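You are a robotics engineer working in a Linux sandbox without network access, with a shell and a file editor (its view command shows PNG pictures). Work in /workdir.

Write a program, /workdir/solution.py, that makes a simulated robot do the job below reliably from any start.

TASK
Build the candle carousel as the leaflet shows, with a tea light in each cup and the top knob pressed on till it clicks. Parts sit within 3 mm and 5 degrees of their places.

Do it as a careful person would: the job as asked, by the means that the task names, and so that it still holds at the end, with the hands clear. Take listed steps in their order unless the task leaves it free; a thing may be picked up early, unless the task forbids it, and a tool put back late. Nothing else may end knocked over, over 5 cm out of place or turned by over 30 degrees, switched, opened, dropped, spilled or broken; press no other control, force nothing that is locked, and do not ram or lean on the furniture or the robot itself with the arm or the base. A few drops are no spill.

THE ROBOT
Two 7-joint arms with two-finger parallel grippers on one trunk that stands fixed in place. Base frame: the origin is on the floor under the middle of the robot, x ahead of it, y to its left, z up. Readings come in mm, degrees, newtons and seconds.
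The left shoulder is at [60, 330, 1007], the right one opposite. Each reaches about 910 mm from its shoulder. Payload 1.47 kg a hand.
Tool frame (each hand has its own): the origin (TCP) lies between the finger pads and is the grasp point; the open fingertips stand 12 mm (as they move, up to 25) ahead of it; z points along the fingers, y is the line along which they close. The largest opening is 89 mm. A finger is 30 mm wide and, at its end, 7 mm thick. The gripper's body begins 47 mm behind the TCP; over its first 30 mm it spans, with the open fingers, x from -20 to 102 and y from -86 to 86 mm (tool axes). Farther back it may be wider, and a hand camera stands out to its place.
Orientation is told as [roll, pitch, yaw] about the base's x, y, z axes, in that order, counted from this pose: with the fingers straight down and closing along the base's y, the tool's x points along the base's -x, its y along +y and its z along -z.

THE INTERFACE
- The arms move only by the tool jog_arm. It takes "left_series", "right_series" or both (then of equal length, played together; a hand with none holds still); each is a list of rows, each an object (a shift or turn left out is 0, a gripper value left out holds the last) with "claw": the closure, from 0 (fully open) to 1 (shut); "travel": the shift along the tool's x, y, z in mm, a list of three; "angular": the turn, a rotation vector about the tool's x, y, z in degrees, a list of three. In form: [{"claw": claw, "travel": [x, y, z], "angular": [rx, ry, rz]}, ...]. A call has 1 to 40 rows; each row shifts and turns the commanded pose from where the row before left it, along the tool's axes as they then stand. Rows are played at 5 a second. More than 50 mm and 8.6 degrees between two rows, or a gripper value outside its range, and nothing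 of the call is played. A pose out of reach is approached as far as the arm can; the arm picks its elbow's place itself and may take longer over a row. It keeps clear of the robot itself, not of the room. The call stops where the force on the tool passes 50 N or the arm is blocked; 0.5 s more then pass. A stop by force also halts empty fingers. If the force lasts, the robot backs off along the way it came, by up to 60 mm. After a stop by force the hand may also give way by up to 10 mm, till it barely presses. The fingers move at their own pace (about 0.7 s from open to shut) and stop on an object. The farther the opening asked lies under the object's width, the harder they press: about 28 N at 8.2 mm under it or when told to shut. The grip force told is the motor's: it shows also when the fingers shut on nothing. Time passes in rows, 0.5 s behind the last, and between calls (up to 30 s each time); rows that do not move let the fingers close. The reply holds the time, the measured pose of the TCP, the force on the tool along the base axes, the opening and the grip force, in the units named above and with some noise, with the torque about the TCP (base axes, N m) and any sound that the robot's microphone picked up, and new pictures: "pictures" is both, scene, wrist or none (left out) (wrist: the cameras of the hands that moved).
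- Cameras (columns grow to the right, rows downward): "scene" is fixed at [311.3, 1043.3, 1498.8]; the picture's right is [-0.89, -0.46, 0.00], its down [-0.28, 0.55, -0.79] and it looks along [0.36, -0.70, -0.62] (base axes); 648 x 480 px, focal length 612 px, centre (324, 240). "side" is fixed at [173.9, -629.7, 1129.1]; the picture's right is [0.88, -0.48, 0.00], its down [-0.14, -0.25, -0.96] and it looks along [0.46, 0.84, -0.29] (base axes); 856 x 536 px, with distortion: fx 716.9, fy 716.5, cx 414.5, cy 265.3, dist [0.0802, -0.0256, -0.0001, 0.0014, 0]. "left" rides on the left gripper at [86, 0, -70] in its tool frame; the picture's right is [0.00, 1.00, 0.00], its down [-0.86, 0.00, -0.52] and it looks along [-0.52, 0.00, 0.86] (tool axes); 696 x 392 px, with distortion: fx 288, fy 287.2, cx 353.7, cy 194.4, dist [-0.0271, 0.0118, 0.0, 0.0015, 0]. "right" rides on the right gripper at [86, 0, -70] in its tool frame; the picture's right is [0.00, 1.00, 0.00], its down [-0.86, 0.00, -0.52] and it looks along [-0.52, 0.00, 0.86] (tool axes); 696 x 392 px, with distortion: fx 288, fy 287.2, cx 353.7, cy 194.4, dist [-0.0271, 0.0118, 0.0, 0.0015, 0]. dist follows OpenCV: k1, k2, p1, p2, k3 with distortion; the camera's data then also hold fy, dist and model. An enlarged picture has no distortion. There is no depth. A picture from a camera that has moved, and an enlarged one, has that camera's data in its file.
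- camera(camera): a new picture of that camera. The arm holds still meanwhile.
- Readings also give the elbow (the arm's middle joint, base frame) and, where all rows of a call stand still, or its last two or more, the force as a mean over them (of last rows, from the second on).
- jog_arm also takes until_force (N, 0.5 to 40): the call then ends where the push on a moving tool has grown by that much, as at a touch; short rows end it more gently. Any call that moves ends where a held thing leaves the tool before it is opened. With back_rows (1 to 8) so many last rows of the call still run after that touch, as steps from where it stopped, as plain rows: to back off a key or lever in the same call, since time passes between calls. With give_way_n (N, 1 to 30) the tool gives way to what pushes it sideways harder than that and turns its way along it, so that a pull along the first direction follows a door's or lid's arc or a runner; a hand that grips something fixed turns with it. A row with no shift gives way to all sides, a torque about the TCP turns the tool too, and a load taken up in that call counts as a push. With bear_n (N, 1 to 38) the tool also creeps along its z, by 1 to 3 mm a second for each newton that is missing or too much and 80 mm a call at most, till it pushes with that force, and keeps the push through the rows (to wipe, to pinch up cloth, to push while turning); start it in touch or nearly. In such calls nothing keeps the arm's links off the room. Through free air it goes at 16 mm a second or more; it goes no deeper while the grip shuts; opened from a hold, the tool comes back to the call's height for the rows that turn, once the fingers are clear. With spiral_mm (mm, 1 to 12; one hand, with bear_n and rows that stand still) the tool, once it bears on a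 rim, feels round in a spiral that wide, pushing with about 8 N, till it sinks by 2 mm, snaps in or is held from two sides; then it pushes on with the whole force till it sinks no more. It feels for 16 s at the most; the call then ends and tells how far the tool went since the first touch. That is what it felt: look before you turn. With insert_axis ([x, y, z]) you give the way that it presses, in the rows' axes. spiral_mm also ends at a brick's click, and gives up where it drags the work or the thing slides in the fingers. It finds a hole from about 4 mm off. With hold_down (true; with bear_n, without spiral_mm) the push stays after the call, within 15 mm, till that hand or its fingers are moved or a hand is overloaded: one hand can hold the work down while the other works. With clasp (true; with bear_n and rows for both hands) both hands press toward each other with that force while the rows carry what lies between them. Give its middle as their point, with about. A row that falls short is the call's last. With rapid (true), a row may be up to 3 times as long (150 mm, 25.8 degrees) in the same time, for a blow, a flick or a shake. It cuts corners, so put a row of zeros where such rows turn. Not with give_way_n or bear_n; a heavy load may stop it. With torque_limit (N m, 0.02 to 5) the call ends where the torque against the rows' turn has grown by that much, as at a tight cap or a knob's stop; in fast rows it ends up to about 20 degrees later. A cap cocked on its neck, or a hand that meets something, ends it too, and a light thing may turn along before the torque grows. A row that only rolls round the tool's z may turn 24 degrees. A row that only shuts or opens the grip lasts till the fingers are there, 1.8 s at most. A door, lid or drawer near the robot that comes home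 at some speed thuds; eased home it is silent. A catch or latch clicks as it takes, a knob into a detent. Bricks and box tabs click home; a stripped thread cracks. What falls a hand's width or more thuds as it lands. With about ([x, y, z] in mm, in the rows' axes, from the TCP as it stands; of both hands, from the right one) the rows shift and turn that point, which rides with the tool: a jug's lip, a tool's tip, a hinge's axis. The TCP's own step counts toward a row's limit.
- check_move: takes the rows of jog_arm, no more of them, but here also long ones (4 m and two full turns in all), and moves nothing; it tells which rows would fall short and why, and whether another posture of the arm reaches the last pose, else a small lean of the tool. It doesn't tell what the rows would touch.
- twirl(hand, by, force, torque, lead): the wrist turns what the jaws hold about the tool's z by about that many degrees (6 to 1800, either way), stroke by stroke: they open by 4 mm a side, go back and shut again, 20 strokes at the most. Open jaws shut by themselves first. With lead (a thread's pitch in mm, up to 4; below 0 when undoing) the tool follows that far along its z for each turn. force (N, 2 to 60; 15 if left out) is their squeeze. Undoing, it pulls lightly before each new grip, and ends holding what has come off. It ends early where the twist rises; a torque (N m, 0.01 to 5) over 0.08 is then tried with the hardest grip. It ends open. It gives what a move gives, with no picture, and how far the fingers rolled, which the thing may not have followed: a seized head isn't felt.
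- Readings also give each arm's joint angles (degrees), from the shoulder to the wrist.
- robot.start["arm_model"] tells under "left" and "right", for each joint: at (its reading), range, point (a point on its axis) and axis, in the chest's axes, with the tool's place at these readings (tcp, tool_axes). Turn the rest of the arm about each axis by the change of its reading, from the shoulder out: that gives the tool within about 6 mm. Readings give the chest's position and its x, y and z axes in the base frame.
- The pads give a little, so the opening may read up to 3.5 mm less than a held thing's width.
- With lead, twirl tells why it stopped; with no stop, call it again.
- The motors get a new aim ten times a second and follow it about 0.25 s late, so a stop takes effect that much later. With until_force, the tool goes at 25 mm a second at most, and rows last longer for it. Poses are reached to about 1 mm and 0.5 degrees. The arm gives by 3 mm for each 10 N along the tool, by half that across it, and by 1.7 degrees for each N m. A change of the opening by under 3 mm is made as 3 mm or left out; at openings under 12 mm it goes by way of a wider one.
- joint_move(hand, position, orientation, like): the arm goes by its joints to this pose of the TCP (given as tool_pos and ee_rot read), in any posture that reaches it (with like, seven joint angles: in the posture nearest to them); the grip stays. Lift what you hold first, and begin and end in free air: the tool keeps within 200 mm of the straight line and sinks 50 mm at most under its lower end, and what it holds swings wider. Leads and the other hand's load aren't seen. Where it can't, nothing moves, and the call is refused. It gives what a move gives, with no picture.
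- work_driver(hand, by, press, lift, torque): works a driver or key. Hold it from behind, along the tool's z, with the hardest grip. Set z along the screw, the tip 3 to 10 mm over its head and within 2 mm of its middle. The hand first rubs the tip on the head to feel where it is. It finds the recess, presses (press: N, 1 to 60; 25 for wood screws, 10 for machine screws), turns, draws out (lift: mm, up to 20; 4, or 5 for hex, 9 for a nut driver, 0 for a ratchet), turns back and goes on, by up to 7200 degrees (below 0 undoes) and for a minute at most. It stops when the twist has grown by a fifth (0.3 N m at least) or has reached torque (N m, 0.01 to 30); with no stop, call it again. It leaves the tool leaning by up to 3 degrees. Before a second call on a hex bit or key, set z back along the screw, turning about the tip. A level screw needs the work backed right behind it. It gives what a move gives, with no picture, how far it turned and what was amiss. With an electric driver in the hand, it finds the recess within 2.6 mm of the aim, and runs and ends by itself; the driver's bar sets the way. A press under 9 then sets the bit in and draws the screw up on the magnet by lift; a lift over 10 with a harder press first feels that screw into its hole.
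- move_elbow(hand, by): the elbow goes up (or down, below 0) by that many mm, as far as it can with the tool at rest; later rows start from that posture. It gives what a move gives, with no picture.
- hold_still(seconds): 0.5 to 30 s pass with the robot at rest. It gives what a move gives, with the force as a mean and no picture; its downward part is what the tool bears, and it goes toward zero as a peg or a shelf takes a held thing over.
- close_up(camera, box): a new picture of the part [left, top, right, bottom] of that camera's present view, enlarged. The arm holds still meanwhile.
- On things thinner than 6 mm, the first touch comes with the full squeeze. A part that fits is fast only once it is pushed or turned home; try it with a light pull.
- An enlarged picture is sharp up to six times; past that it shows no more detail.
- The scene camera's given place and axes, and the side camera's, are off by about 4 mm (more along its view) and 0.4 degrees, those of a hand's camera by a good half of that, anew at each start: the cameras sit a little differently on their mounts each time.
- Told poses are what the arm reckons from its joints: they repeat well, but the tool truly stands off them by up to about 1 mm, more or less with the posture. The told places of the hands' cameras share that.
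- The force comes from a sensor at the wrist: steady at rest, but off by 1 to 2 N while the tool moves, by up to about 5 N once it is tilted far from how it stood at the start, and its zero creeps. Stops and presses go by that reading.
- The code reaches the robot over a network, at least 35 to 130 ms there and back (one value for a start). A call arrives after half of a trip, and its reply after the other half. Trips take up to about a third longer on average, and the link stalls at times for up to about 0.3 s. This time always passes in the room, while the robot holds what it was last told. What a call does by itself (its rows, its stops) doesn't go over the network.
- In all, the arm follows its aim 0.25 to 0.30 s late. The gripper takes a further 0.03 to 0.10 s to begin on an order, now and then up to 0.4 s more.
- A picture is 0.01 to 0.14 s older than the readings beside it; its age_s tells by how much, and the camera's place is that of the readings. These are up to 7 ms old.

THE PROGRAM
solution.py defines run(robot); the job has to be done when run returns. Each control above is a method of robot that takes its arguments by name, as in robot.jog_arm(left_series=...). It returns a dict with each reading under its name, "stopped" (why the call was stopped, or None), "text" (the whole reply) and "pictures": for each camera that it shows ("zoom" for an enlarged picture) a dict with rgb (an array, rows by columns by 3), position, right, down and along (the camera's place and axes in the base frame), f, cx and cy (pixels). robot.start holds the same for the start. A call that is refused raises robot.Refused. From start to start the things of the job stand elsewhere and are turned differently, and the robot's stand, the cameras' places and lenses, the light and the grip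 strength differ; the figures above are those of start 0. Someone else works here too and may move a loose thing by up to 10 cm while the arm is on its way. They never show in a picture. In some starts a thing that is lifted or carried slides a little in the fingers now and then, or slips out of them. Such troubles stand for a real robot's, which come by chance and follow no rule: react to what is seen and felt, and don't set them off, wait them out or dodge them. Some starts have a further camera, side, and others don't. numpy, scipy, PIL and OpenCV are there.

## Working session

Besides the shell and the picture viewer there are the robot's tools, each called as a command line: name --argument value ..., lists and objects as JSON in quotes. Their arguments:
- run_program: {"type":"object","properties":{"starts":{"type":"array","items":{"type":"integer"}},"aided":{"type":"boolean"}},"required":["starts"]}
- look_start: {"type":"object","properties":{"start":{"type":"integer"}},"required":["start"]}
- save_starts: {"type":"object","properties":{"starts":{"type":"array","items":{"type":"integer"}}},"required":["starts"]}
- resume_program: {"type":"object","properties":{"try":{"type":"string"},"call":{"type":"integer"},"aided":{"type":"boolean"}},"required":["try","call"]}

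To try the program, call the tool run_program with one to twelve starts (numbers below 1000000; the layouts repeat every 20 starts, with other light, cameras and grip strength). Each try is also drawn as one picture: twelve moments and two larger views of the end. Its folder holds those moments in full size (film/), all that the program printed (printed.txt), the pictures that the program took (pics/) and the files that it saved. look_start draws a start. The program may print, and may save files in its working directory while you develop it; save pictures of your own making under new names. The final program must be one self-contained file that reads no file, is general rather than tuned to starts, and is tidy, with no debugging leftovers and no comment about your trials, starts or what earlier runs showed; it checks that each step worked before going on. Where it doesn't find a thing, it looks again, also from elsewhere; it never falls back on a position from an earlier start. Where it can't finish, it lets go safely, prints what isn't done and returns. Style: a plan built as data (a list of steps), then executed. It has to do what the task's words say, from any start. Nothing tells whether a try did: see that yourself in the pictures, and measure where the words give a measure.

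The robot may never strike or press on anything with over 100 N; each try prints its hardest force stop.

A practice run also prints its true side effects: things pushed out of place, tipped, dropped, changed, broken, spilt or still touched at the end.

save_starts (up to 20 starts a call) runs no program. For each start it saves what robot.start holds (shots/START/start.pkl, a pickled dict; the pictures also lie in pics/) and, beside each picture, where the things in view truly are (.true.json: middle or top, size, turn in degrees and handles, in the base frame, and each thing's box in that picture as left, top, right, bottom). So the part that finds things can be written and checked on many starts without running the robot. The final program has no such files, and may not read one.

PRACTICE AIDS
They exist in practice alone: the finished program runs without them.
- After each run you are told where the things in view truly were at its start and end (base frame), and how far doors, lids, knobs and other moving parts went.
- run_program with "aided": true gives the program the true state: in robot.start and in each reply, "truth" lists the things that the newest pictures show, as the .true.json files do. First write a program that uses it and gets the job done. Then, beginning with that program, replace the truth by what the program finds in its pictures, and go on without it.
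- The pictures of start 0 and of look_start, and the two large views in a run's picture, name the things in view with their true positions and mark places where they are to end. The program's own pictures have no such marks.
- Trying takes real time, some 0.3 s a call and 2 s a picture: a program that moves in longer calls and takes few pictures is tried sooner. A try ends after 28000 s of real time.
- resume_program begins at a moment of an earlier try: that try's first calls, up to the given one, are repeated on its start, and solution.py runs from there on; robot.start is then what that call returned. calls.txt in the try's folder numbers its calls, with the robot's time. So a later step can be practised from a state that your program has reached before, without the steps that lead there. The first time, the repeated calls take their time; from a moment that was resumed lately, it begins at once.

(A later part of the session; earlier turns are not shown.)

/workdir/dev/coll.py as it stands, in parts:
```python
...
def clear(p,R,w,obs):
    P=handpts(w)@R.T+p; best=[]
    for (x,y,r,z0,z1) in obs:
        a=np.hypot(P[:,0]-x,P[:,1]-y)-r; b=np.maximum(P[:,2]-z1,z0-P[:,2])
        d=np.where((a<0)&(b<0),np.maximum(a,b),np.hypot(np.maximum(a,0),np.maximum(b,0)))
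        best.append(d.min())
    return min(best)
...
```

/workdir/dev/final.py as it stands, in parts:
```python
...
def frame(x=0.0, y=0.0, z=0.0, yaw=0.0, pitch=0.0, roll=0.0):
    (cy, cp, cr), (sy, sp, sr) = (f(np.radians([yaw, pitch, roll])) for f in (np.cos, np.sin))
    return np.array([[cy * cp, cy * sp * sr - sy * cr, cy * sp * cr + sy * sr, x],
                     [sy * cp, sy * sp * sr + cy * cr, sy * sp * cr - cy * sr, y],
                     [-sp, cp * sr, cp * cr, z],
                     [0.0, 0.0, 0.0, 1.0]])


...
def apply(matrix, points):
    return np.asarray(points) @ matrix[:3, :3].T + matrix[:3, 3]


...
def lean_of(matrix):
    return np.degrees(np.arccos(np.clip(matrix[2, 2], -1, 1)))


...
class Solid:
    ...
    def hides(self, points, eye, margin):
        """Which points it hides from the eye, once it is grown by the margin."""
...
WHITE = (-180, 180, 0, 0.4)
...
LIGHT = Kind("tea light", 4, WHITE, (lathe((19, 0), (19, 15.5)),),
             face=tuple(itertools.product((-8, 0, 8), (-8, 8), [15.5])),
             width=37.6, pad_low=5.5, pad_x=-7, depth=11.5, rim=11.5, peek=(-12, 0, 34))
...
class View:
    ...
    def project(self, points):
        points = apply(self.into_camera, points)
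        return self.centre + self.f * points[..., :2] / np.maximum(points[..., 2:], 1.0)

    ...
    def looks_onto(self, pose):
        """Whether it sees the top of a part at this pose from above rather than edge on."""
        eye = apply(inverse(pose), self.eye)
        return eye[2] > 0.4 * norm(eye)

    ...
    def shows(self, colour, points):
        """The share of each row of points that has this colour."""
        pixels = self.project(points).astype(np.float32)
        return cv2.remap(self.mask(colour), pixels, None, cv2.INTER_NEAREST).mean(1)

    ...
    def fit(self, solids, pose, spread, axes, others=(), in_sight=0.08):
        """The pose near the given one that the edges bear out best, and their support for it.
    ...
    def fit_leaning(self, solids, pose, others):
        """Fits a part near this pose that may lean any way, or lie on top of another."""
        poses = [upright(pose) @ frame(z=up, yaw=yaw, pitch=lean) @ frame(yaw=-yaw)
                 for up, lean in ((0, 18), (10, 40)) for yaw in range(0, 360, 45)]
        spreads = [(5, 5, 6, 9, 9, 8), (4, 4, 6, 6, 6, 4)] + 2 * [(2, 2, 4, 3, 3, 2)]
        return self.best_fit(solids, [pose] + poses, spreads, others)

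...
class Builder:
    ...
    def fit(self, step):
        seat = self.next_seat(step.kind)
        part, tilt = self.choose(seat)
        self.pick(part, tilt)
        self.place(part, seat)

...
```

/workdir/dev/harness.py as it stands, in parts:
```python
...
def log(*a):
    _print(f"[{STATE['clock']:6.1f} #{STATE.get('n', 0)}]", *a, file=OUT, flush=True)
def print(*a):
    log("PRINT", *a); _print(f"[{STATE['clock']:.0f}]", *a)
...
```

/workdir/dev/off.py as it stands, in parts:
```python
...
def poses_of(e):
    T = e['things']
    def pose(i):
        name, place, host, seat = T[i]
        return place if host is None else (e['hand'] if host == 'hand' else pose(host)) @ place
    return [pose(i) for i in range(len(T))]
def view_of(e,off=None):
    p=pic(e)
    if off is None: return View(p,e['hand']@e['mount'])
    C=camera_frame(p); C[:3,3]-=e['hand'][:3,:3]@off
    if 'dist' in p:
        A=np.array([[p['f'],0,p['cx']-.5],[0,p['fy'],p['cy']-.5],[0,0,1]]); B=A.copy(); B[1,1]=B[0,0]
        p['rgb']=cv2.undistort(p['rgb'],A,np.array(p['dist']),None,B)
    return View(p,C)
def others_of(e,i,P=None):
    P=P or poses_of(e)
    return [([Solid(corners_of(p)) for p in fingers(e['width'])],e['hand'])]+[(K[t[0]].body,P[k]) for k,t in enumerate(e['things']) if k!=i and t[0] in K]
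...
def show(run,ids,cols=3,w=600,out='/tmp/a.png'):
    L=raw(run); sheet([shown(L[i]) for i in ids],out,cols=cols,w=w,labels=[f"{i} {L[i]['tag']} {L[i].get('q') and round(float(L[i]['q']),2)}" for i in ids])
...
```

```bash
cd /workdir/dev; sed -n 120,400p ../runs/031_start76/out.txt | grep -v "check \|search \|survey " | head -120; cat exp_lean.py exp_lean2.py; cat harness.py; cat off.py
```

```text
[ 630.5 #178]     route to [ 530.  280. 1037.    0.   31.    0.] [14.] 0.1s
[ 663.2 #203] PICK tea light [677.1 294.3 757.3] (12,)
[ 663.2 #203]     route to [ 666.9  293.   832.3 -159.5   -1.7    4.4] [14. 14.] 0.2s
[ 708.6 #208]     see#107 pick tea light q=0.67 at [674.6 293.6 744. ] lean 2.7 d [  2.7  -0.2 -13.3  -3.2 -16.4   2.2]
[ 708.6 #208]     route to [677.1 294.4 820.6  16.6  12.    0. ] [14.  14.  12.9] 1.9s
[ 726.7 #214]     see#108 pick tea light q=0.0 at [674.6 293.6 744. ] lean 2.7 d [0. 0. 0. 0. 0. 0.]
[ 726.7 #214] PRINT fit tea light 2: the tea light is no longer where it was
[ 726.7 #214]     route to [ 600.  280. 1007.    0.   31.    0.] [13.] 0.2s
[ 732.4 #238] PICK tea light [ 623.  -104.1  740.5] (16,)
[ 732.4 #238]     route to [632.8 -81.2 805.7  62.6 -32.8  -3.5] [14.] 0.2s
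[ 769.4 #242]     see#130 pick tea light q=0.65 at [ 624.7 -104.9  740.1] lean 49.0 d [ 0.1 -1.9 -0.3 -0.   0.1 -0. ]
[ 772.5 #244]     lower 8 N met False z 760.2 gap -0.1 side [ 0.6 -0.4] F [-0.4  0.1  0.1] w 55.1
[ 773.7 #246]     see#131 pick tea light q=0.66 at [ 624.6 -105.3  740.2] lean 49.4 d [-0.4 -0.1  0.1  0.1  0.4 -0.1]
[ 775.5 #247]     grip 24.6 -> 37.7 F 28.0
[ 780.7 #252]     see#132 pick tea light held q=0.61 at [ 624.2 -106.6  784.8] lean 49.8 d [-0.9  0.  -0.2  0.   0.4 -0.1]
[ 780.7 #252]     route to [766.8 196.7 808.6  74.1  16.5  -0.3] [12.  13.3] 1.5s
[ 788.9 #256]     see#133 approach tea light held q=0.7 at [765.4 195.5 775.4] lean 0.2 d [ 0.  -0.   0.  -0.1  0.2 -0. ]
[ 788.9 #257]     see#134 place cup q=0.69 at [770.5 206.5 738.6] lean 0.1 d [ 0.5 -0.8 -0.6  0.1  0.   0. ] seat-off [ 0.9  0.3 -0.6] lean 0.1 yaw 0.0
[ 788.9 #257]   INSERT tea light [770.9 208.4 773.9  74.2  16.7  -0.2] pad 7.1
[ 794.2 #260]     lower 5 N met False z 779.4 gap 5.5 side [0.3 0.2] F [ 0.5 -0.3  0.2] w 37.7
[ 794.2 #260]   INSERTED tea light
[ 797.9 #264]     see#135 place cup q=0.84 at [770.7 206.5 738.9] lean 0.1 d [ 0.1 -0.2  0.3  0.  -0.   0. ] seat-off [ 1.1  0.3 -0.3] lean 0.1 yaw -0.0
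[ 797.9 #265]     see#136 place tea light q=0.82 at [770.9 206.7 740.5] lean 0.4 d [ 0.2 -0.1  0.1 -0.2  0.4 -0. ] seat-off [0.2 0.2 0.1] lean 0.5 yaw -0.0
[ 797.9 #265] PICK tea light [765.6 207.1 745.9] (0,)
[ 797.9 #265]     route to [765.6 207.1 820.5 -13.9   0.    0. ] [11.4  5.6] 0.6s
[ 823.5 #270]     see#137 pick tea light q=0.87 at [771.  206.9 741.9] lean 0.2 d [ 5.2  1.1 -4.  -0.2  0.  -0. ]
[ 823.5 #270]     route to [771.  206.9 816.4  -9.8   0.    0. ] [5.7] 0.3s
[ 828.1 #274]     see#138 pick tea light q=0.81 at [771.3 207.1 741.9] lean 0.2 d [ 0.3  0.3  0.1  0.  -0.   0. ]
[ 831.2 #276]     lower 8 N met False z 772.3 gap 0.8 side [ 0.3 -0. ] F [-0.2  0.2  0.2] w 55.1
[ 832.3 #278]     see#139 pick tea light q=0.73 at [771.6 207.1 741.9] lean 0.2 d [ 0.3  0.  -0.  -0.1  0.1 -0. ]
[ 833.8 #279]     grip 24.6 -> 42.0 F 28.5
[ 838.0 #282] PRINT fit tea light 3: the tea light is not between the fingers
[ 838.0 #282]     route to [ 590.  130. 1027.    0.   31.    0.] [ 7.1 14. ] 0.3s
[ 845.5 #307] PICK tea light [ 614.4 -123.9  726.8] (4,)
[ 845.5 #307]     route to [ 615.2 -124.4  802.1  -39.3    4.     0. ] [14.] 0.2s
[ 873.6 #311]     see#161 pick tea light q=0.73 at [ 615.  -124.5  726.7] lean 0.1 d [ 0.8 -0.1 -0.1  0.   0.1 -0. ]
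[ 876.7 #313]     lower 8 N met False z 756.9 gap -0.2 side [-0.4  0.4] F [-0.3  0.1  0. ] w 55.1
[ 877.8 #315]     see#162 pick tea light q=0.71 at [ 615.1 -124.4  726.8] lean 0.2 d [ 0.   0.1  0.   0.   0.1 -0. ]
[ 879.6 #316]     grip 24.6 -> 37.1 F 27.6
[ 884.9 #321]     see#163 pick tea light held q=0.66 at [ 614.8 -123.7  770.4] lean 0.7 d [-0.7 -0.  -0.8  0.   0.6 -0. ]
[ 884.9 #321] PRINT fit tea light 3: no free way for the hand
[ 884.9 #321]     route to [ 606.4 -117.2  792.1  -39.3    4.7   -0. ] [14.] 0.4s
[ 890.9 #324]     see#164 approach tea light held q=0.65 at [ 606.1 -116.7  760.7] lean 0.2 d [ 0.   0.  -0.   0.1  0.  -0. ]
[ 890.9 #324]   INSERT tea light [ 615.7 -124.8  758.1  -39.4    4.7   -0.2] pad 6.3
[ 897.1 #327]     lower 5 N met True z 757.2 gap -0.9 side [ 0.2 -0. ] F [-0.2  0.1  0.5] w 37.1
[ 897.1 #327]   INSERTED tea light
[ 899.7 #329]     route to [ 590.  440. 1027.    0.   31.    0.] [14.] 0.2s
[ 907.8 #353] PICK tea light [758.3 306.8 774. ] (8,)
[ 907.8 #353]     route to [749.2 317.6 846.7 -45.2  38.4  -2.2] [14.   9.3] 0.1s
[ 935.0 #358]     see#186 pick tea light q=0.0 at [758.3 306.8 774. ] lean 30.5 d [0. 0. 0. 0. 0. 0.]
[ 935.0 #358] PRINT fit tea light 3: the tea light is no longer where it was
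[ 935.0 #358]     route to [ 530.  280. 1037.    0.   31.    0.] [11.9] 0.1s
[ 944.6 #382] PICK tea light [ 614.  -125.   726.4] (12,)
[ 944.6 #382]     route to [ 616.1 -126.7  803.   -39.4   12.     0. ] [14.] 0.2s
[ 974.0 #386]     see#208 pick tea light q=0.72 at [ 615.8 -125.3  726.8] lean 0.2 d [ 1.6  0.9  0.4  0.   0.2 -0. ]
[ 977.2 #388]     lower 8 N met False z 757.9 gap -0.5 side [0.7 0.3] F [-0.2  0.4 -0.2] w 54.8
[ 978.3 #390]     see#209 pick tea light q=0.76 at [ 615.8 -125.1  726.8] lean 0.2 d [-0.2  0.1  0.  -0.   0.1  0. ]
[ 980.1 #391]     grip 24.6 -> 37.1 F 27.7
[ 985.3 #396]     see#210 pick tea light held q=0.66 at [ 615.4 -124.2  770.7] lean 0.9 d [-0.3  0.  -0.6  0.8 -0.7  0. ]
[ 985.3 #396]     route to [767.8 304.1 807.  -78.4  11.5  -0.8] [14.  13.9] 4.9s
[ 999.2 #400]     see#211 approach tea light held q=0.69 at [767.5 307.8 775.1] lean 1.2 d [-0.1  0.   0.  -0.6  1.1  0. ]
[ 999.2 #401]     see#212 place cup q=0.58 at [770.5 296.6 739.3] lean 0.2 d [-0.1  1.4 -0.2 -0.   0.   0. ] seat-off [ 1.4  0.3 -0.2] lean 0.0 yaw -0.0
[ 999.2 #401]   INSERT tea light [771.2 293.2 772.9 -78.5  12.5  -0.1] pad 5.9
[1004.4 #404]     lower 5 N met False z 778.8 gap 5.9 side [0.2 0.4] F [-0.2  0.6  0. ] w 37.1
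[1004.4 #404]   INSERTED tea light
[1008.1 #408]     see#213 place cup q=0.63 at [769.9 295.8 739.4] lean 0.2 d [ 0.6 -0.7  0.1  0.  -0.  -0. ] seat-off [ 0.8 -0.4 -0.1] lean 0.0 yaw -0.0
[1008.1 #409]     see#214 place tea light q=0.86 at [770.4 296.3 741.5] lean 0.1 d [-0.3  0.6  0.6 -0.2 -0.1  0. ] seat-off [0.5 0.4 0.6] lean 0.2 yaw 0.0
[1008.1 #409] PICK tea light [667.1 296.1 738. ] (28,)
[1008.1 #409]     route to [678.3 295.4 814.   -3.2   2.5   0.1] [11.6 10.9] 2.7s
[1027.2 #414]     see#215 pick tea light q=0.0 at [667.1 296.1 738. ] lean 25.5 d [0. 0. 0. 0. 0. 0.]
[1027.2 #414] PRINT fit tea light 4: the tea light is no longer where it was
[1027.2 #414]     route to [ 600.  280. 1007.    0.   31.    0.] [10.8 14. ] 0.2s
[1036.0 #439] PICK tea light [633.4 215.3 737.7] (32,)
[1036.0 #439]     route to [ 612.8  208.1  807.7 -165.3  -17.1   -3.1] [14.] 0.1s
[1065.4 #443]     see#237 pick tea light q=0.84 at [632.7 215.3 740.2] lean 49.2 d [ 0.7 -0.2  2.5  0.  -0.  -0. ]
[1068.5 #445]     lower 8 N met False z 765.2 gap -0.1 side [ 0.2 -0.1] F [ 0.  -0.4 -0.1] w 55.1
[1069.6 #447]     see#238 pick tea light q=0.73 at [633.1 215.3 739.8] lean 48.9 d [-0.4  0.1 -0.4  0.  -0.2  0. ]
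[1071.2 #448]     grip 24.6 -> 37.1 F 28.4
[1076.4 #453]     see#239 pick tea light held q=0.63 at [633.6 215.9 784.5] lean 48.9 d [-0.5 -0.  -0.2  0.  -0.1 -0. ]
[1076.4 #453]     route to [667.5 285.2 808.8  40.7  31.7  -0.1] [14. 14.] 0.5s
[1089.0 #457]     see#240 approach tea light held q=0.65 at [670.9 288.1 775. ] lean 0.2 d [ 0.  -0.  -0.  -0.3  0.   0. ]
[1089.0 #458]     see#241 place cup q=0.73 at [680.5 295.7 738.9] lean 0.3 d [ 0.7 -0.5 -0.4  0.   0.   0. ] seat-off [ 0.9  0.1 -0.4] lean 0.0 yaw 0.0
[1089.0 #458]   INSERT tea light [677.5 293.1 774.3  40.4  31.7   0.3] pad 6.5
[1094.3 #461]     lower 5 N met False z 779.9 gap 5.6 side [-0.4 -0.3] F [-0.1 -0.1  0.1] w 37.1
[1094.3 #461]   INSERTED tea light
[1098.0 #465]     see#242 place cup q=0.8 at [680.  295.8 739.1] lean 0.2 d [-0.4  0.4  0.2 -0.   0.  -0. ] seat-off [ 0.3  0.2 -0.3] lean 0.0 yaw 0.0
[1098.0 #466]     see#243 place tea light q=0.88 at [680.4 295.8 741.3] lean 0.7 d [ 0.4 -0.3  0.8 -0.   0.9  0. ] seat-off [0.5 0.  0.8] lean 0.9 yaw -0.0
[1098.0 #466] PICK hub [664.6 659.4 730.2] (16,)
[1098.0 #466]     route to [663.2 665.6 795.1 119.8   3.9   5.5] [ 3.2 14. ] 0.2s
[1108.0 #471]     see#244 pick hub q=0.72 at [662.6 659.9 729.1] lean 13.3 d [ 1.4  1.5 -1.1 -0.   0.1  0.1]
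[1111.5 #473]     lower 8 N met False z 749.1 gap 0.1 side [-0.3  0.1] F [0.2 0.6 0. ] w 88.4
[1112.7 #475]     see#245 pick hub q=0.68 at [662.7 659.6 729.1] lean 13.6 d [-0.3  0.   0.   0.2  0.3  0. ]
[1115.1 #476]     grip 68.0 -> 80.9 F 28.4
[1120.4 #481]     see#246 pick hub held q=0.69 at [662.4 659.8 774.2] lean 14.0 d [-0.1  0.1 -0.1  0.3  0.2 -0. ]
[1120.4 #481]     route to [682.3 274.4 965.9 -29.7  16.7  -0.3] [14.] 0.3s
[1129.0 #484]     see#247 approach hub held q=0.61 at [682.  275.4 944.9] lean 0.1 d [ 0.1 -0.   0.  -0.1 -0.   0. ]
[1129.0 #485]     see#248 place post q=0.74 at [725.2 250.1 744.8] lean 0.1 d [ 0.6 -0.5  0.5 -0.3  0.1  0. ] seat-off [ 0.3 -0.8  0.5] lean 0.3 yaw 0.0
[1129.0 #485]   INSERT hub [726.6 249.5 921.4 -29.8  16.6  -0.2] pad 3.5
[1138.8 #488]     lower 5 N met True z 920.5 gap -0.9 side [1.1 0.6] F [-0.5  0.2  0.2] w 80.9
[1138.8 #488]   INSERTED hub
[1142.5 #492]     see#249 place post q=0.48 at [725.5 250.2 744.9] lean 0.1 d [ 0.2  0.2  0.1 -0.   0.  -0. ] seat-off [ 0.6 -0.6  0.5] lean 0.4 yaw -0.0
[1142.5 #493]     see#250 place hub q=0.67 at [725.7 250.5 898.7] lean 0.1 d [-0.   0.  -1.2  0.1  0.1 -0.1] seat-off [ 0.   0.  -1.2] lean 0.1 yaw -60.0
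[1142.5 #493] PICK blade [711.6 396.4 737.8] (4,)
[1142.5 #493]     route to [711.1 396.4 810.8  -0.5   4.    0. ] [14. 14.] 0.4s
[1151.4 #498]     see#251 pick blade q=0.63 at [710.3 395.4 739.4] lean 2.6 d [-1.3 -0.9  1.6 -0.2 -0.4  0.3]
[1155.3 #500]     lower 8 N met False z 768.3 gap 0.9 side [ 0.3 -0.1] F [0.1 0.3 0.2] w 23.5
[1156.4 #502]     see#252 pick blade q=0.65 at [710.  395.3 740. ] lean 2.9 d [-0.2 -0.1  0.7  0.1  0.4 -0.1]
[1158.1 #503]     grip -5.0 -> 8.1 F 27.7
[1163.5 #508]     see#253 pick blade held q=0.63 at [710.4 395.  785.2] lean 3.1 d [-0.  -0.1  0.2  0.5  0.2 -0.3]
[1163.5 #508]     route to [761.1 255.6 983.9 -29.6   7.4   0.1] [14. 14.] 0.5s
[1169.5 #512]     see#254 approach blade held q=0.55 at [763.  254.8 956.1] lean 0.6 d [-0.1  0.1 -0.   0.3  0.2  0. ]
[1169.5 #513]     see#255 place hub q=0.67 at [725.5 250.8 899. ] lean 0.2 d [-0.3  0.3 -0.9  0.2  0.2  0. ] seat-off [ 0.1  0.4 -0.9] lean 0.3 yaw -59.9
[1169.5 #513]   INSERT blade [750.1 236.9 940.9 -29.5   7.6  -0.2] pad 1.9
[1177.4 #516]     lower 5 N met True z 940.1 gap -0.8 side [0.3 0.4] F [0.2 0.2 0.7] w 8.1
[1177.4 #516]   INSERTED blade
[1181.5 #520]     see#256 place hub q=0.61 at [725.4 250.7 898.9] lean 0.3 d [-0.  -0.2 -0.1 -0.1  0.   0.5] seat-off [-0.1  0.4 -1. ] lean 0.3 yaw -59.5
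[1181.5 #521]     see#257 place blade q=0.61 at [751.8 236.3 912.8] lean 2.2 d [ 0.   0.2  0.1  0.4  1.9 -0. ] seat-off [0.  0.2 0.1] lean 1.9 yaw -0.0
[1181.5 #521] PICK blade [580.8 396.3 739.6] (0,)
[1181.5 #521]     route to [581.8 396.3 811.9  -0.7   0.    0. ] [14. 14.] 0.4s
[1189.7 #526]     see#258 pick blade q=0.63 at [580.  395.1 740.3] lean 3.0 d [-0.7 -1.2  0.6 -0.8  0.3  0.4]
def lay(b, part, x, y, z, tilt=0, lean=0):
    """injected: sets a part down at a chosen spot"""
    b.pick(part, tilt)
    space = b.space(part.kind.width + 14)
    st = b.best_stance(part.kind, frame(x, y, z), part.place, space, 30)[1]
    b.travel(shifted(st, up=30)); b.arm.lower(st[2], 4, 3)
    b.arm.grip(min(88, part.kind.width + 16)); b.scene.remove(part); b.arm.move(shifted(b.arm.stance, up=50), stride=10)
    return st
def scene_one(b):
    L = sorted(b.scene.loose(LIGHT), key=lambda t: -t.position[1]); B = b.scene.of(BASE)[0].position
    c = min(b.scene.seated(CUP), key=lambda t: t.position[0] + t.position[1]).position
    return [lay(b, L[0], B[0] - 99 * np.cos(.35), B[1] - 99 * np.sin(.35), 746),
            lay(b, L[1], c[0] + 1, c[1] - 9, 754),
            lay(b, L[2], L[3].position[0] + 8, L[3].position[1] + 21, 744),
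            lay(b, b.scene.loose(HUB)[0], 660, 660, 730, 16)]
def scene_two(b):
    L = sorted(b.scene.loose(LIGHT), key=lambda t: -t.position[1]); B = b.scene.of(BASE)[0].position
    c = min(b.scene.seated(CUP), key=lambda t: t.position[0] + t.position[1]).position
    return [lay(b, L[0], B[0] - 102 * np.cos(1.2), B[1] - 102 * np.sin(1.2), 752),
            lay(b, L[1], c[0] - 20, c[1] + 17, 758),
            lay(b, L[2], L[3].position[0] + 4, L[3].position[1] + 5, 746),
            lay(b, b.scene.loose(HUB)[0], 700, 575 + 64, 742, 16)]
def _run(robot):
    b = Builder(robot)
    sts = SCENE(b)
    for t in b.scene.loose(LIGHT): b.scene.remove(t)
    def shoot(tag, p, r):
        b.eye.view(p + corners_of(slab(-r, r, -r, r, -10, 20))); record(b.eye, (tag,), aim=p)
    spots = [st[:3] - [0, 0, 28] for st in sts]
    for lo in b.lookouts[:2]:
        b.travel(lo); b.arm.grip(88); b.eye.view()
        for i, p in enumerate(spots): shoot('far', p, 55 if i == 3 else 35)
    for i, st in enumerate(sts):
        b.travel(shifted(st, up=45)); shoot('near', spots[i], 55 if i == 3 else 35)
    b.travel(b.lookouts[0])
_run1 = _run
def _run(robot):
    b = Builder(robot)
    known = [Thing(t.kind, t.pose) for t in b.scene.loose(LIGHT) + b.scene.loose(HUB)]
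    b.scene.add_holder(known[-1]); b.scene.pop()
    SCENE(b)
    log('INJECTED')
    b.travel(b.lookouts[0])
    globals()['Builder'] = lambda r: b
    _run0(robot)


# ============================================================ development harness (not part of the final program)
import pickle, time, sys, traceback
np.set_printoptions(precision=1, suppress=True, linewidth=200)
LOG, OUT, STATE = [], open('out.txt', 'w'), {'clock': 0, 'truth': None, 'pic': None, 'reply': None}
_print = print
def log(*a):
    _print(f"[{STATE['clock']:6.1f} #{STATE.get('n', 0)}]", *a, file=OUT, flush=True)
def print(*a):
    log("PRINT", *a); _print(f"[{STATE['clock']:.0f}]", *a)
CENTRE = {"post": ("carousel post", [0, 0, 83.5]), "tree": ("wooden tree", [0, 0, 22.5]), "cup": ("candle cup", [0, 0, 6.5]),
          "tea light": ("tea light", [0, 0, 8]), "hub": ("fan hub", [0, 0, 7]), "blade": ("fan blade", [38, 0, 4]), "knob": ("knob", [0, 0, 11]), "base": ("base", [0, 0, -9])}

class Spy:
    def __init__(s, robot): s.robot, s.start, s.Refused = robot, robot.start, robot.Refused
    def __getattr__(s, name):
        def call(**k):
            r = getattr(s.robot, name)(**k)
            STATE['n'] = STATE.get('n', 0) + 1
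            STATE['clock'] = r.get('clock', STATE['clock'])
            if r.get('pictures'): STATE['pic'], STATE['truth'] = next(iter(r['pictures'].values())), r.get('truth')
            if name == 'jog_arm': STATE['reply'] = r
            if r.get('heard'): log('      HEARD', r['heard'])
            if r.get('stopped') and 'as much as was asked' not in r['stopped']: log('      STOPPED', r['stopped'])
            return r
        return call

def wrapm(cls, name):
    def deco(f):
        old = getattr(cls, name)
        setattr(cls, name, lambda self, *a, **k: f(old, self, *a, **k))
    return deco

def snapshot(eye):
    ix = {id(t): i for i, t in enumerate(eye.scene)}
    return [(t.kind.name, t.place.copy(), "hand" if t.host is eye.arm else ix.get(id(t.host)), t.seat and t.seat.number) for t in eye.scene]

def record(eye, tag, **k):
    pic = dict(STATE['pic']); pic['rgb'] = cv2.imencode('.jpg', pic['rgb'][:, :, ::-1], [cv2.IMWRITE_JPEG_QUALITY, 95, cv2.IMWRITE_JPEG_SAMPLING_FACTOR, cv2.IMWRITE_JPEG_SAMPLING_FACTOR_444])[1]
    LOG.append(dict(tag=tag, pic=pic, hand=eye.arm.pose, mount=eye.mount, width=eye.arm.width, truth=STATE['truth'], clock=STATE['clock'], n=STATE['n'], things=snapshot(eye), **k))

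@wrapm(Eye, 'view')
def _(old, eye, points=None):
    v = old(eye, points)
    if points is None: record(eye, ('whole',))
    return v

@wrapm(Eye, 'calibrate')
def _(old, eye):
    m = eye.mount; ok = old(eye); record(eye, ('fingers',)); log('mount shift', (eye.mount - m)[:3, 3], 'told', m[:3, 3], ok); return ok

@wrapm(Eye, 'measure')
def _(old, eye, thing, *a, **k):
    f = sys._getframe(2); names = []
    while f and len(names) < 8: names.append(f.f_code.co_name); f = f.f_back
    who = next((n for n in names if n in ('pick', 'approach', 'place', 'search', 'check', 'survey', 'find_base', 'press', 'turn_up', 'set_down', 'regrip')), '?')
    eye.arm.settle(); before = thing.pose; q = old(eye, thing, *a, **k); T = thing.pose
    U = upright(eye.arm.pose)[:3, :3]
    d = np.r_[(T[:3, 3] - before[:3, 3]) @ U, Rotation.from_matrix(T[:3, :3] @ before[:3, :3].T).as_rotvec(degrees=True) @ U]
    extra = ''
    if thing.seat: off = inverse(thing.seat.pose) @ T; extra = f' seat-off {off[:3, 3]} lean {lean_of(off):.1f} yaw {yaw_of(off):.1f}'
    name, c = CENTRE.get(thing.kind.name, ('zzz', 0))
    tr = [t for t in STATE['truth'] or [] if name in t['name']]
    if tr:
        t = min(tr, key=lambda t: norm(apply(T, c) - t['centre']))
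        if norm(apply(T, c) - t['centre']) < 30: extra += f" truth-mine {(t['centre'] - apply(T, c)) @ U} tilt {t['tilt']}"
    log(f"    see#{len(LOG)} {who} {thing.kind.name}{' held' if thing.host is eye.arm else ''} q={q if q is None else round(float(q), 2)} at {T[:3, 3]} lean {lean_of(T):.1f} d {d}{extra}")
    record(eye, (who, thing.kind.name), before=before, after=T, q=q, index=next((i for i, t in enumerate(eye.scene) if t is thing), None), held=thing.host is eye.arm)
    return q

@wrapm(Arm, 'lower')
def _(old, arm, height, force, stride):
    aim = arm.aim[:3, 3].copy(); met = old(arm, height, force, stride); r = STATE['reply']
    log(f"    lower {force} N met {met} z {arm.height:.1f} gap {arm.height - STATE.get('home', height):.1f} side {(arm.pose[:3, 3] - aim)[:2] @ upright(arm.pose)[:2, :2]} F {np.array(r['left_ft_force'])} w {arm.width}")
    return met

@wrapm(Arm, 'grip')
def _(old, arm, width):
    old(arm, width)
    if abs(arm.width - width) > 2: log(f"    grip {width:.1f} -> {arm.width} F {STATE['reply']['left_gripper_force']}")

@wrapm(Space, 'route')
def _(old, space, a, b):
    t = time.process_time(); legs = old(space, a, b)
    log('    route to', b, np.array([r for _, r in legs]), f'{time.process_time() - t:.1f}s'); return legs

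@wrapm(Builder, 'pick')
def _(old, b, part, *a):
    log('PICK', part.kind.name, part.position, a if np.ndim(a[0]) == 0 else ''); STATE.pop('home', None); return old(b, part, *a)

@wrapm(Builder, 'seating_stance')
def _(old, b, part, *a):
    stance = old(b, part, *a)
    if stance is not None: STATE['home'] = stance[2]
    log('  INSERT', part.kind.name, stance if stance is not None else '[no room]', 'pad', round(pad_height(part.kind, part.place), 1)); return stance

@wrapm(Builder, 'insert')
def _(old, b, part, *a):
    ok = old(b, part, *a); STATE.pop('home', None)
    log('  INSERTED' if ok else '  JAMMED', part.kind.name); return ok

_run = run
def run(robot):
    try:
        _run(Spy(robot))
    except Exception:
        log(traceback.format_exc()); raise
    finally:
        log('END cpu', round(time.process_time()))
        pickle.dump(LOG, open('log.pkl', 'wb'))
import os; os.environ['OMP_NUM_THREADS']='1'; os.environ['OPENBLAS_NUM_THREADS']='1'
from final import *; from logs import *; import time, sys
cv2.setNumThreads(1); np.set_printoptions(precision=2, suppress=True, linewidth=170)
K={k.name:k for k in (BASE,POST,TREE,CUP,LIGHT,HUB,BLADE,KNOB)}
OFF=pickle.load(open('/workdir/dev/off.pkl','rb'))
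def camera_frame(picture):
    camera = frame(*picture["position"]); camera[:3, :3] = Rotation.from_matrix(np.c_[picture["right"], picture["down"], picture["along"]]).as_matrix(); return camera
def poses_of(e):
    T = e['things']
    def pose(i):
        name, place, host, seat = T[i]
        return place if host is None else (e['hand'] if host == 'hand' else pose(host)) @ place
    return [pose(i) for i in range(len(T))]
def view_of(e,off=None):
    p=pic(e)
    if off is None: return View(p,e['hand']@e['mount'])
    C=camera_frame(p); C[:3,3]-=e['hand'][:3,:3]@off
    if 'dist' in p:
        A=np.array([[p['f'],0,p['cx']-.5],[0,p['fy'],p['cy']-.5],[0,0,1]]); B=A.copy(); B[1,1]=B[0,0]
        p['rgb']=cv2.undistort(p['rgb'],A,np.array(p['dist']),None,B)
    return View(p,C)
def others_of(e,i,P=None):
    P=P or poses_of(e)
    return [([Solid(corners_of(p)) for p in fingers(e['width'])],e['hand'])]+[(K[t[0]].body,P[k]) for k,t in enumerate(e['things']) if k!=i and t[0] in K]
def draw(view, solids, pose, others=(), s=2, im=None, crop=False, gamma=1):
    if im is None: im = cv2.resize((view.rgb**gamma*255).astype(np.uint8), None, fx=s, fy=s, interpolation=cv2.INTER_CUBIC)
    P, N, _ = view.outline(solids, pose, others)
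    if not len(P): return im
    U = view.project(P); sup = view.support(view.edges,U[:,None], N[:,None])
    for u, q in zip((U + .5) * s - .5, sup):
        cv2.circle(im, tuple(np.round(u * 16).astype(int)), 12, (0, 0, 255) if q > .4 else (255, 0, 255), -1, cv2.LINE_AA, 4)
    if crop:
        lo = np.maximum((U.min(0) - 15) * s, 0).astype(int); hi = ((U.max(0) + 15) * s).astype(int)
        im = im[lo[1]:hi[1], lo[0]:hi[0]]
    return im
def shown(e):
    v=view_of(e)
    if 'after' not in e: return (v.rgb*255).astype(np.uint8)
    k=K[e['tag'][1]]
    return draw(v,k.body+k.marks+(k.peg if e['held'] else ()),e['after'],others_of(e,e['index']))
def show(run,ids,cols=3,w=600,out='/tmp/a.png'):
    L=raw(run); sheet([shown(L[i]) for i in ids],out,cols=cols,w=w,labels=[f"{i} {L[i]['tag']} {L[i].get('q') and round(float(L[i]['q']),2)}" for i in ids])
class Dummy:
    start=pickle.load(open('/workdir/shots/0/start.pkl','rb'))
def builder_of(e):
    b=Builder(Dummy()); b.arm.pose=b.arm.aim=e['hand'].copy(); b.arm.width=e['width']
    b.scene[:]=[Thing(K.get(t[0]) or Kind('holder',0,WHITE,(block(-11,11,-11,11,-12,0),)),t[1]) for t in e['things']]
    for t,(n,p,h,s) in zip(b.scene,e['things']):
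        t.host=b.arm if h=='hand' else None if h is None else b.scene[h]
        if s is not None: t.seat=Seat(t.kind,t.host,s)
    return b
```

```bash
cd /workdir/dev; cat > /tmp/s.py <<'E'
from off import *
show('031_start76',[30,32,34,55,56,58,104,107,108,186,215,237])
E
grep -n "search tea\|check tea" ../runs/031_start76/out.txt | awk '{print}' | cut -c1-150 | grep -v "q=0.[0-3]\|q=None"; cp /tmp/s.py s.py; python s.py
```

```text
48:[ 503.4 #89]     see#21 check tea light q=0.57 at [ 626.5 -116.3  728.2] lean 43.7 d [ 12.8   8.3   1.9 -43.5   0.4  -1.1]
56:[ 503.4 #97]     see#29 search tea light q=0.84 at [679.2 205.3 742.1] lean 0.0 d [-0.4  0.2  1.5 -0.1 -0.  -0. ]
57:[ 503.4 #98]     see#30 search tea light q=0.62 at [765.3 295.2 766.3] lean 49.7 d [  1.6   0.4  22.1   5.2 -49.4   2.5]
59:[ 503.4 #100]     see#32 search tea light q=0.56 at [767.1 207.  745.6] lean 0.4 d [ 1.5 -3.7  1.5 -0.2 -0.3 -0. ]
74:[ 564.5 #120]     see#44 check tea light q=0.67 at [ 624.3 -104.7  740.4] lean 48.8 d [ -2.2  11.6  12.2  -2.7  11.3 -11.8]
75:[ 564.5 #121]     see#45 check tea light q=0.82 at [680.6 206.  742. ] lean 1.1 d [-0.   0.3  0.9  0.8 -0.5  0. ] seat-off [0.  0.3 0.9] lean 1.0 y
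85:[ 564.5 #131]     see#55 search tea light q=0.49 at [768.4 204.2 746.5] lean 0.2 d [ 1.9  0.8  1.8 -0.  -0.1 -0. ]
105:[ 630.5 #163]     see#69 check tea light q=0.79 at [679.  205.2 741.3] lean 0.8 d [-0.1 -0.7  0.7 -0.8 -0.1 -0. ] seat-off [-0.1 -0.7  0.7] lean 0
130:[ 663.2 #191]     see#94 check tea light q=0.69 at [ 622.8 -104.8  740.8] lean 48.8 d [-1.5 -0.1  0.4 -0.1 -0.1  0.1]
131:[ 663.2 #192]     see#95 check tea light q=0.83 at [679.8 204.8 741.3] lean 1.0 d [ 0.1 -0.4  0.8 -0.8 -0.5 -0. ] seat-off [ 0.2 -0.4  0.8] lean 1
140:[ 663.2 #201]     see#104 search tea light q=0.64 at [677.1 294.3 757.3] lean 14.4 d [  1.1   0.   13.1   1.  -14.4  -2.5]
141:[ 663.2 #202]     see#105 search tea light q=0.42 at [766.3 295.1 745.7] lean 0.1 d [ 2.3 -1.2  1.5 -0.  -0.1 -0. ]
142:[ 663.2 #203]     see#106 search tea light q=0.49 at [765.6 207.1 745.9] lean 0.1 d [ 3.6  0.8  1.7 -0.  -0.1 -0. ]
158:[ 732.4 #227]     see#118 check tea light q=0.67 at [ 623.  -104.1  740.5] lean 48.9 d [ 0.2  0.7 -0.3 -0.1 -0.   0.1]
159:[ 732.4 #228]     see#119 check tea light q=0.84 at [679.7 205.6 741.5] lean 1.0 d [ 0.2 -0.5  1.  -0.8 -0.6 -0. ] seat-off [ 0.2 -0.5  1. ] lean 
169:[ 732.4 #238]     see#129 search tea light q=0.61 at [765.7 295.7 765.7] lean 50.0 d [  1.9   0.5  21.5   4.9 -49.8   3.1]
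203:[ 845.5 #296]     see#149 check tea light q=0.62 at [772.1 207.5 741.7] lean 2.1 d [ 0.4  0.9  0.8  0.7 -1.9  0. ] seat-off [0.4 0.9 0.8] lean 2.0
204:[ 845.5 #297]     see#150 check tea light q=0.81 at [680.7 206.1 741.9] lean 1.2 d [ 0.1 -0.   1.   0.8 -0.6  0. ] seat-off [ 0.1 -0.   1. ] lean 
214:[ 845.5 #307]     see#160 search tea light q=0.6 at [ 614.4 -123.9  726.8] lean 0.2 d [ 1.1  0.5  0.1 -0.2  0.   0. ]
238:[ 907.8 #343]     see#175 check tea light q=0.78 at [678.9 205.4 741.1] lean 0.6 d [-0.2 -0.6  0.8 -0.7  0.  -0. ] seat-off [-0.2 -0.6  0.8] lean 
239:[ 907.8 #344]     see#176 check tea light q=0.57 at [758.3 306.8 774. ] lean 30.5 d [ -7.5  11.    8.4 -24.8  28.5 -14.2]
262:[ 944.6 #371]     see#196 check tea light q=0.78 at [770.8 206.6 741.1] lean 1.1 d [ 0.   0.   0.7 -0.4 -1.  -0. ] seat-off [0.  0.  0.7] lean 1.1
263:[ 944.6 #372]     see#197 check tea light q=0.82 at [679.7 205.3 741.3] lean 0.9 d [ 0.1 -0.3  0.8 -0.7 -0.6 -0. ] seat-off [ 0.1 -0.3  0.8] lean 
264:[ 944.6 #373]     see#198 check tea light q=0.6 at [ 614.  -125.   726.4] lean 0.1 d [-1.2 -0.5  0.5 -0.3 -0.  -0. ]
273:[ 944.6 #382]     see#207 search tea light q=0.6 at [667.1 296.1 738. ] lean 25.5 d [-10.    0.3  -2.8   0.4  25.6  -4. ]
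303:[1036.0 #429]     see#226 check tea light q=0.85 at [680.1 205.3 741.8] lean 1.1 d [ 0.  -0.3  1.2 -0.8 -0.7 -0. ] seat-off [ 0.  -0.3  1.2] lean 
304:[1036.0 #430]     see#227 check tea light q=0.62 at [771.1 295.9 741.7] lean 1.6 d [ 0.7  0.2  0.6 -0.3 -1.4 -0. ] seat-off [0.7 0.2 0.6] lean 1.4
313:[1036.0 #439]     see#236 search tea light q=0.75 at [633.4 215.3 737.7] lean 49.2 d [  5.3   2.5  11.3  12.3 -47.6   6.7]
462:[1459.9 #708]     see#310 check tea light q=0.86 at [680.7 205.9 741.5] lean 1.6 d [ 0.2  0.1  0.8  0.8 -0.9  0. ] seat-off [0.2 0.1 0.8] lean 1.2
```

View /tmp/a.png

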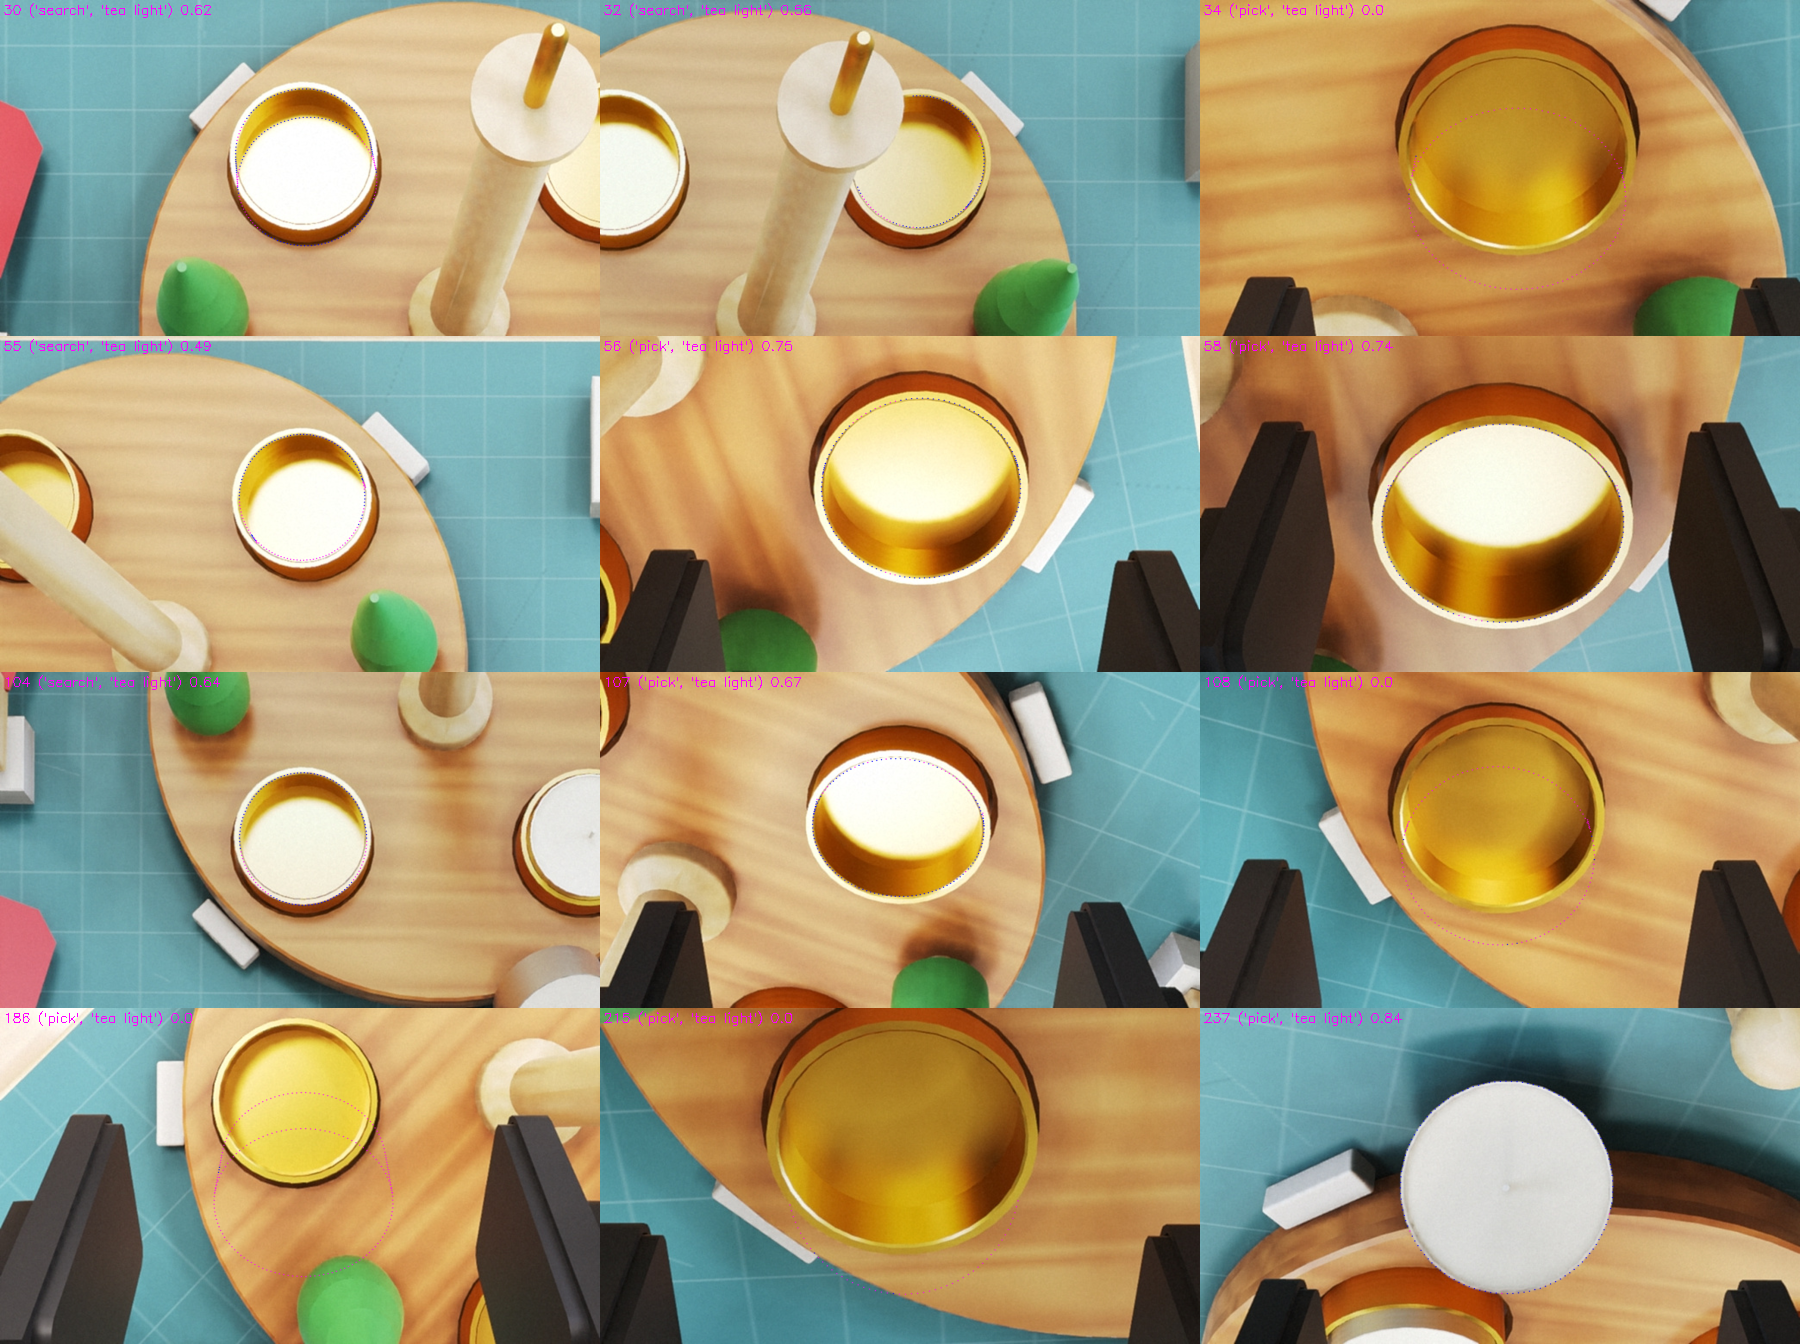

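```bash
cd /workdir/dev; cat logs.py; cat t40.py; ls -d ../runs/*/log.pkl | wc -l; ls -d ../runs/*/log.pkl | cut -d/ -f3 | tr '\n' ' '; du -sh ../runs; df -h /workdir | tail -1
```

```text
import pickle, cv2, numpy as np
def load(run):
    L=pickle.load(open(f'/workdir/runs/{run}/log.pkl','rb'))
    for e in L:
        if 'pic' in e and e['pic']['rgb'].ndim<3: e['pic']['rgb']=cv2.imdecode(e['pic']['rgb'],1)[:,:,::-1].copy()
    return L
def sheet(ims,out,cols=3,w=520,labels=None):
    ims=[cv2.resize(i,(w,int(i.shape[0]*w/i.shape[1])),interpolation=cv2.INTER_AREA) for i in ims]
    H=max(i.shape[0] for i in ims); rows=(len(ims)+cols-1)//cols
    M=np.zeros((H*rows,w*cols,3),np.uint8)
    for k,i in enumerate(ims):
        i=i.copy()
        if labels: cv2.putText(i,str(labels[k]),(3,14),0,.45,(255,0,255),1)
        M[H*(k//cols):H*(k//cols)+i.shape[0],w*(k%cols):w*(k%cols+1)]=i
    cv2.imwrite(out,M[:,:,::-1])
RUNS=['011_start0','012_start1','012_start2']+[f'013_start{i}' for i in range(3,8)]+[f'014_start{i}' for i in range(8,20)]
_C={}
def raw(run):
    if run not in _C: _C[run]=pickle.load(open(f'/workdir/runs/{run}/log.pkl','rb'))
    return _C[run]
def pic(e):
    p=dict(e['pic'])
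    if p['rgb'].ndim<3: p['rgb']=cv2.imdecode(p['rgb'],1)[:,:,::-1].copy()
    return p
def find(run,*tag):
    return [e for e in raw(run) if e['tag'][:len(tag)]==tag]
from off import *
L=raw('026_start75')
d=[]
for e in L[5:120:6]:
    if 'after' not in e or e['q'] is None or e['index'] is None: continue
    b=builder_of(e); t=b.scene[e['index']]; t.put(e['before']); v=view_of(e); b.eye.view=lambda p=None:v
    q=b.eye.measure(t, 2 if t.seat else None)
    d.append((round(float(q-e['q']),2), round(float(norm(t.pose[:3,3]-e['after'][:3,3])),1)))
print(d)
106
011_start0 012_start1 012_start2 013_start3 013_start4 013_start5 013_start6 013_start7 013_start8 014_start10 014_start11 014_start12 014_start13 014_start14 014_start15 014_start16 014_start17 014_start18 014_start19 014_start8 014_start9 015_start20 015_start21 017_start20 017_start21 017_start22 017_start23 017_start24 017_start25 018_start22 018_start26 018_start27 018_start28 018_start29 018_start30 018_start31 018_start32 018_start33 018_start34 018_start35 018_start36 019_start27 019_start34 019_start37 019_start38 019_start39 019_start40 019_start41 019_start42 019_start43 019_start44 019_start45 019_start46 020_start40 020_start41 020_start42 020_start43 020_start44 020_start45 021_start27 021_start47 021_start48 021_start49 021_start50 021_start51 021_start52 021_start53 021_start54 021_start55 021_start56 021_start57 023_start55 024_start55 025_start58 025_start59 025_start60 025_start61 025_start62 025_start63 025_start64 025_start65 025_start66 025_start67 025_start68 025_start69 026_start70 026_start71 026_start72 026_start73 026_start74 026_start75 027_start76 027_start77 027_start78 027_start79 027_start80 027_start81 027_start82 027_start83 027_start84 027_start85 027_start86 027_start87 029_start76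 030_start76 031_start76 9.3G	../runs
/dev/vda        252G   11G   71G  14% /
```

```bash
cd /workdir/dev; cat > t50.py <<'E'
from off import *
import glob, logs
from multiprocessing import Pool
A=np.radians(np.arange(0,360,20))
TOP=np.array([(r*np.cos(a),r*np.sin(a),15.5) for r in (6,12,16.5) for a in A])
SIDE=np.array([(19.05*np.cos(a),19.05*np.sin(a),z) for z in (3,8,13) for a in A])
def feats(v,pose,others):
    out=[]
    hsv=cv2.cvtColor(cv2.blur(v.rgb,(3,3)),cv2.COLOR_RGB2HSV)
    for S in (TOP,SIDE):
        P=apply(pose,S); ok=np.ones(len(P),bool)
        ok&=~LIGHT.body[0].hides(S,apply(inverse(pose),v.eye),-.25)
        for sol,pl in others:
            for s in sol: ok&=~s.hides(apply(inverse(pl),P),apply(inverse(pl),v.eye),1.2)
        U=v.project(P); ok&=((U>2)&(U<v.size-3)).all(1)
        U=np.clip(U,0,v.size-1).round().astype(int)
        out.append(np.c_[hsv[U[:,1],U[:,0]],ok])
    return out
def one(run):
    R=[]
    try: L=raw(run)
    except Exception: return R
    for i,e in enumerate(L):
        if 'after' not in e or not e.get('q') or e['q']<.36 or 'things' not in e: continue
        try:
            if e['tag'][1]=='tea light':
                R.append((run,i,'pos',e['tag'][0],e['held'],float(e['q']),lean_of(e['after']),feats(view_of(e),e['after'],others_of(e,e['index']))))
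            elif e['tag'][1]=='cup' and e['index'] is not None and e['things'][e['index']][3] is not None:
                P=poses_of(e); c=e['after']
                if any(t[0]=='tea light' and norm(P[k][:3,3]-c[:3,3])<45 for k,t in enumerate(e['things'])): continue
                v=view_of(e); o=others_of(e,None)
                if v.shows(WHITE,apply(c@frame(z=1.5),[LIGHT.face]))[0]<.1: continue
                for z in (1.5,5):
                    p,q=v.fit(LIGHT.body,c@frame(z=z),np.array([3,3,2,.6,.6,0]),c,o)
                    if q and q>.36: R.append((run,i,'neg','up',False,float(q),lean_of(p),feats(v,p,o)))
                p,q=v.fit_leaning(LIGHT.body,c@frame(z=5),o)
                if q and q>.55 and v.looks_onto(p): R.append((run,i,'neg','lean',False,float(q),lean_of(p),feats(v,p,o)))
        except Exception as x: print(run,i,repr(x))
    logs._C.clear(); return R
runs=sorted(p.split('/')[-2] for p in glob.glob('/workdir/runs/0[23][15679]_*/log.pkl')+glob.glob('/workdir/runs/030_*/log.pkl'))
with Pool(2) as pool: R=sum(pool.map(one,runs,1),[])
pickle.dump(R,open('/tmp/feats.pkl','wb')); print(Counter((r[2],r[3]) for r in R))
E
time python t50.py 2>&1 | tail
```

```text
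Counter({('pos', 'pick'): 545, ('pos', 'search'): 187, ('pos', 'check'): 183, ('pos', 'approach'): 173, ('pos', 'place'): 165, ('neg', 'up'): 80, ('neg', 'lean'): 35})
real	1m46.493s
user	2m36.719s
sys	0m1.408s
```

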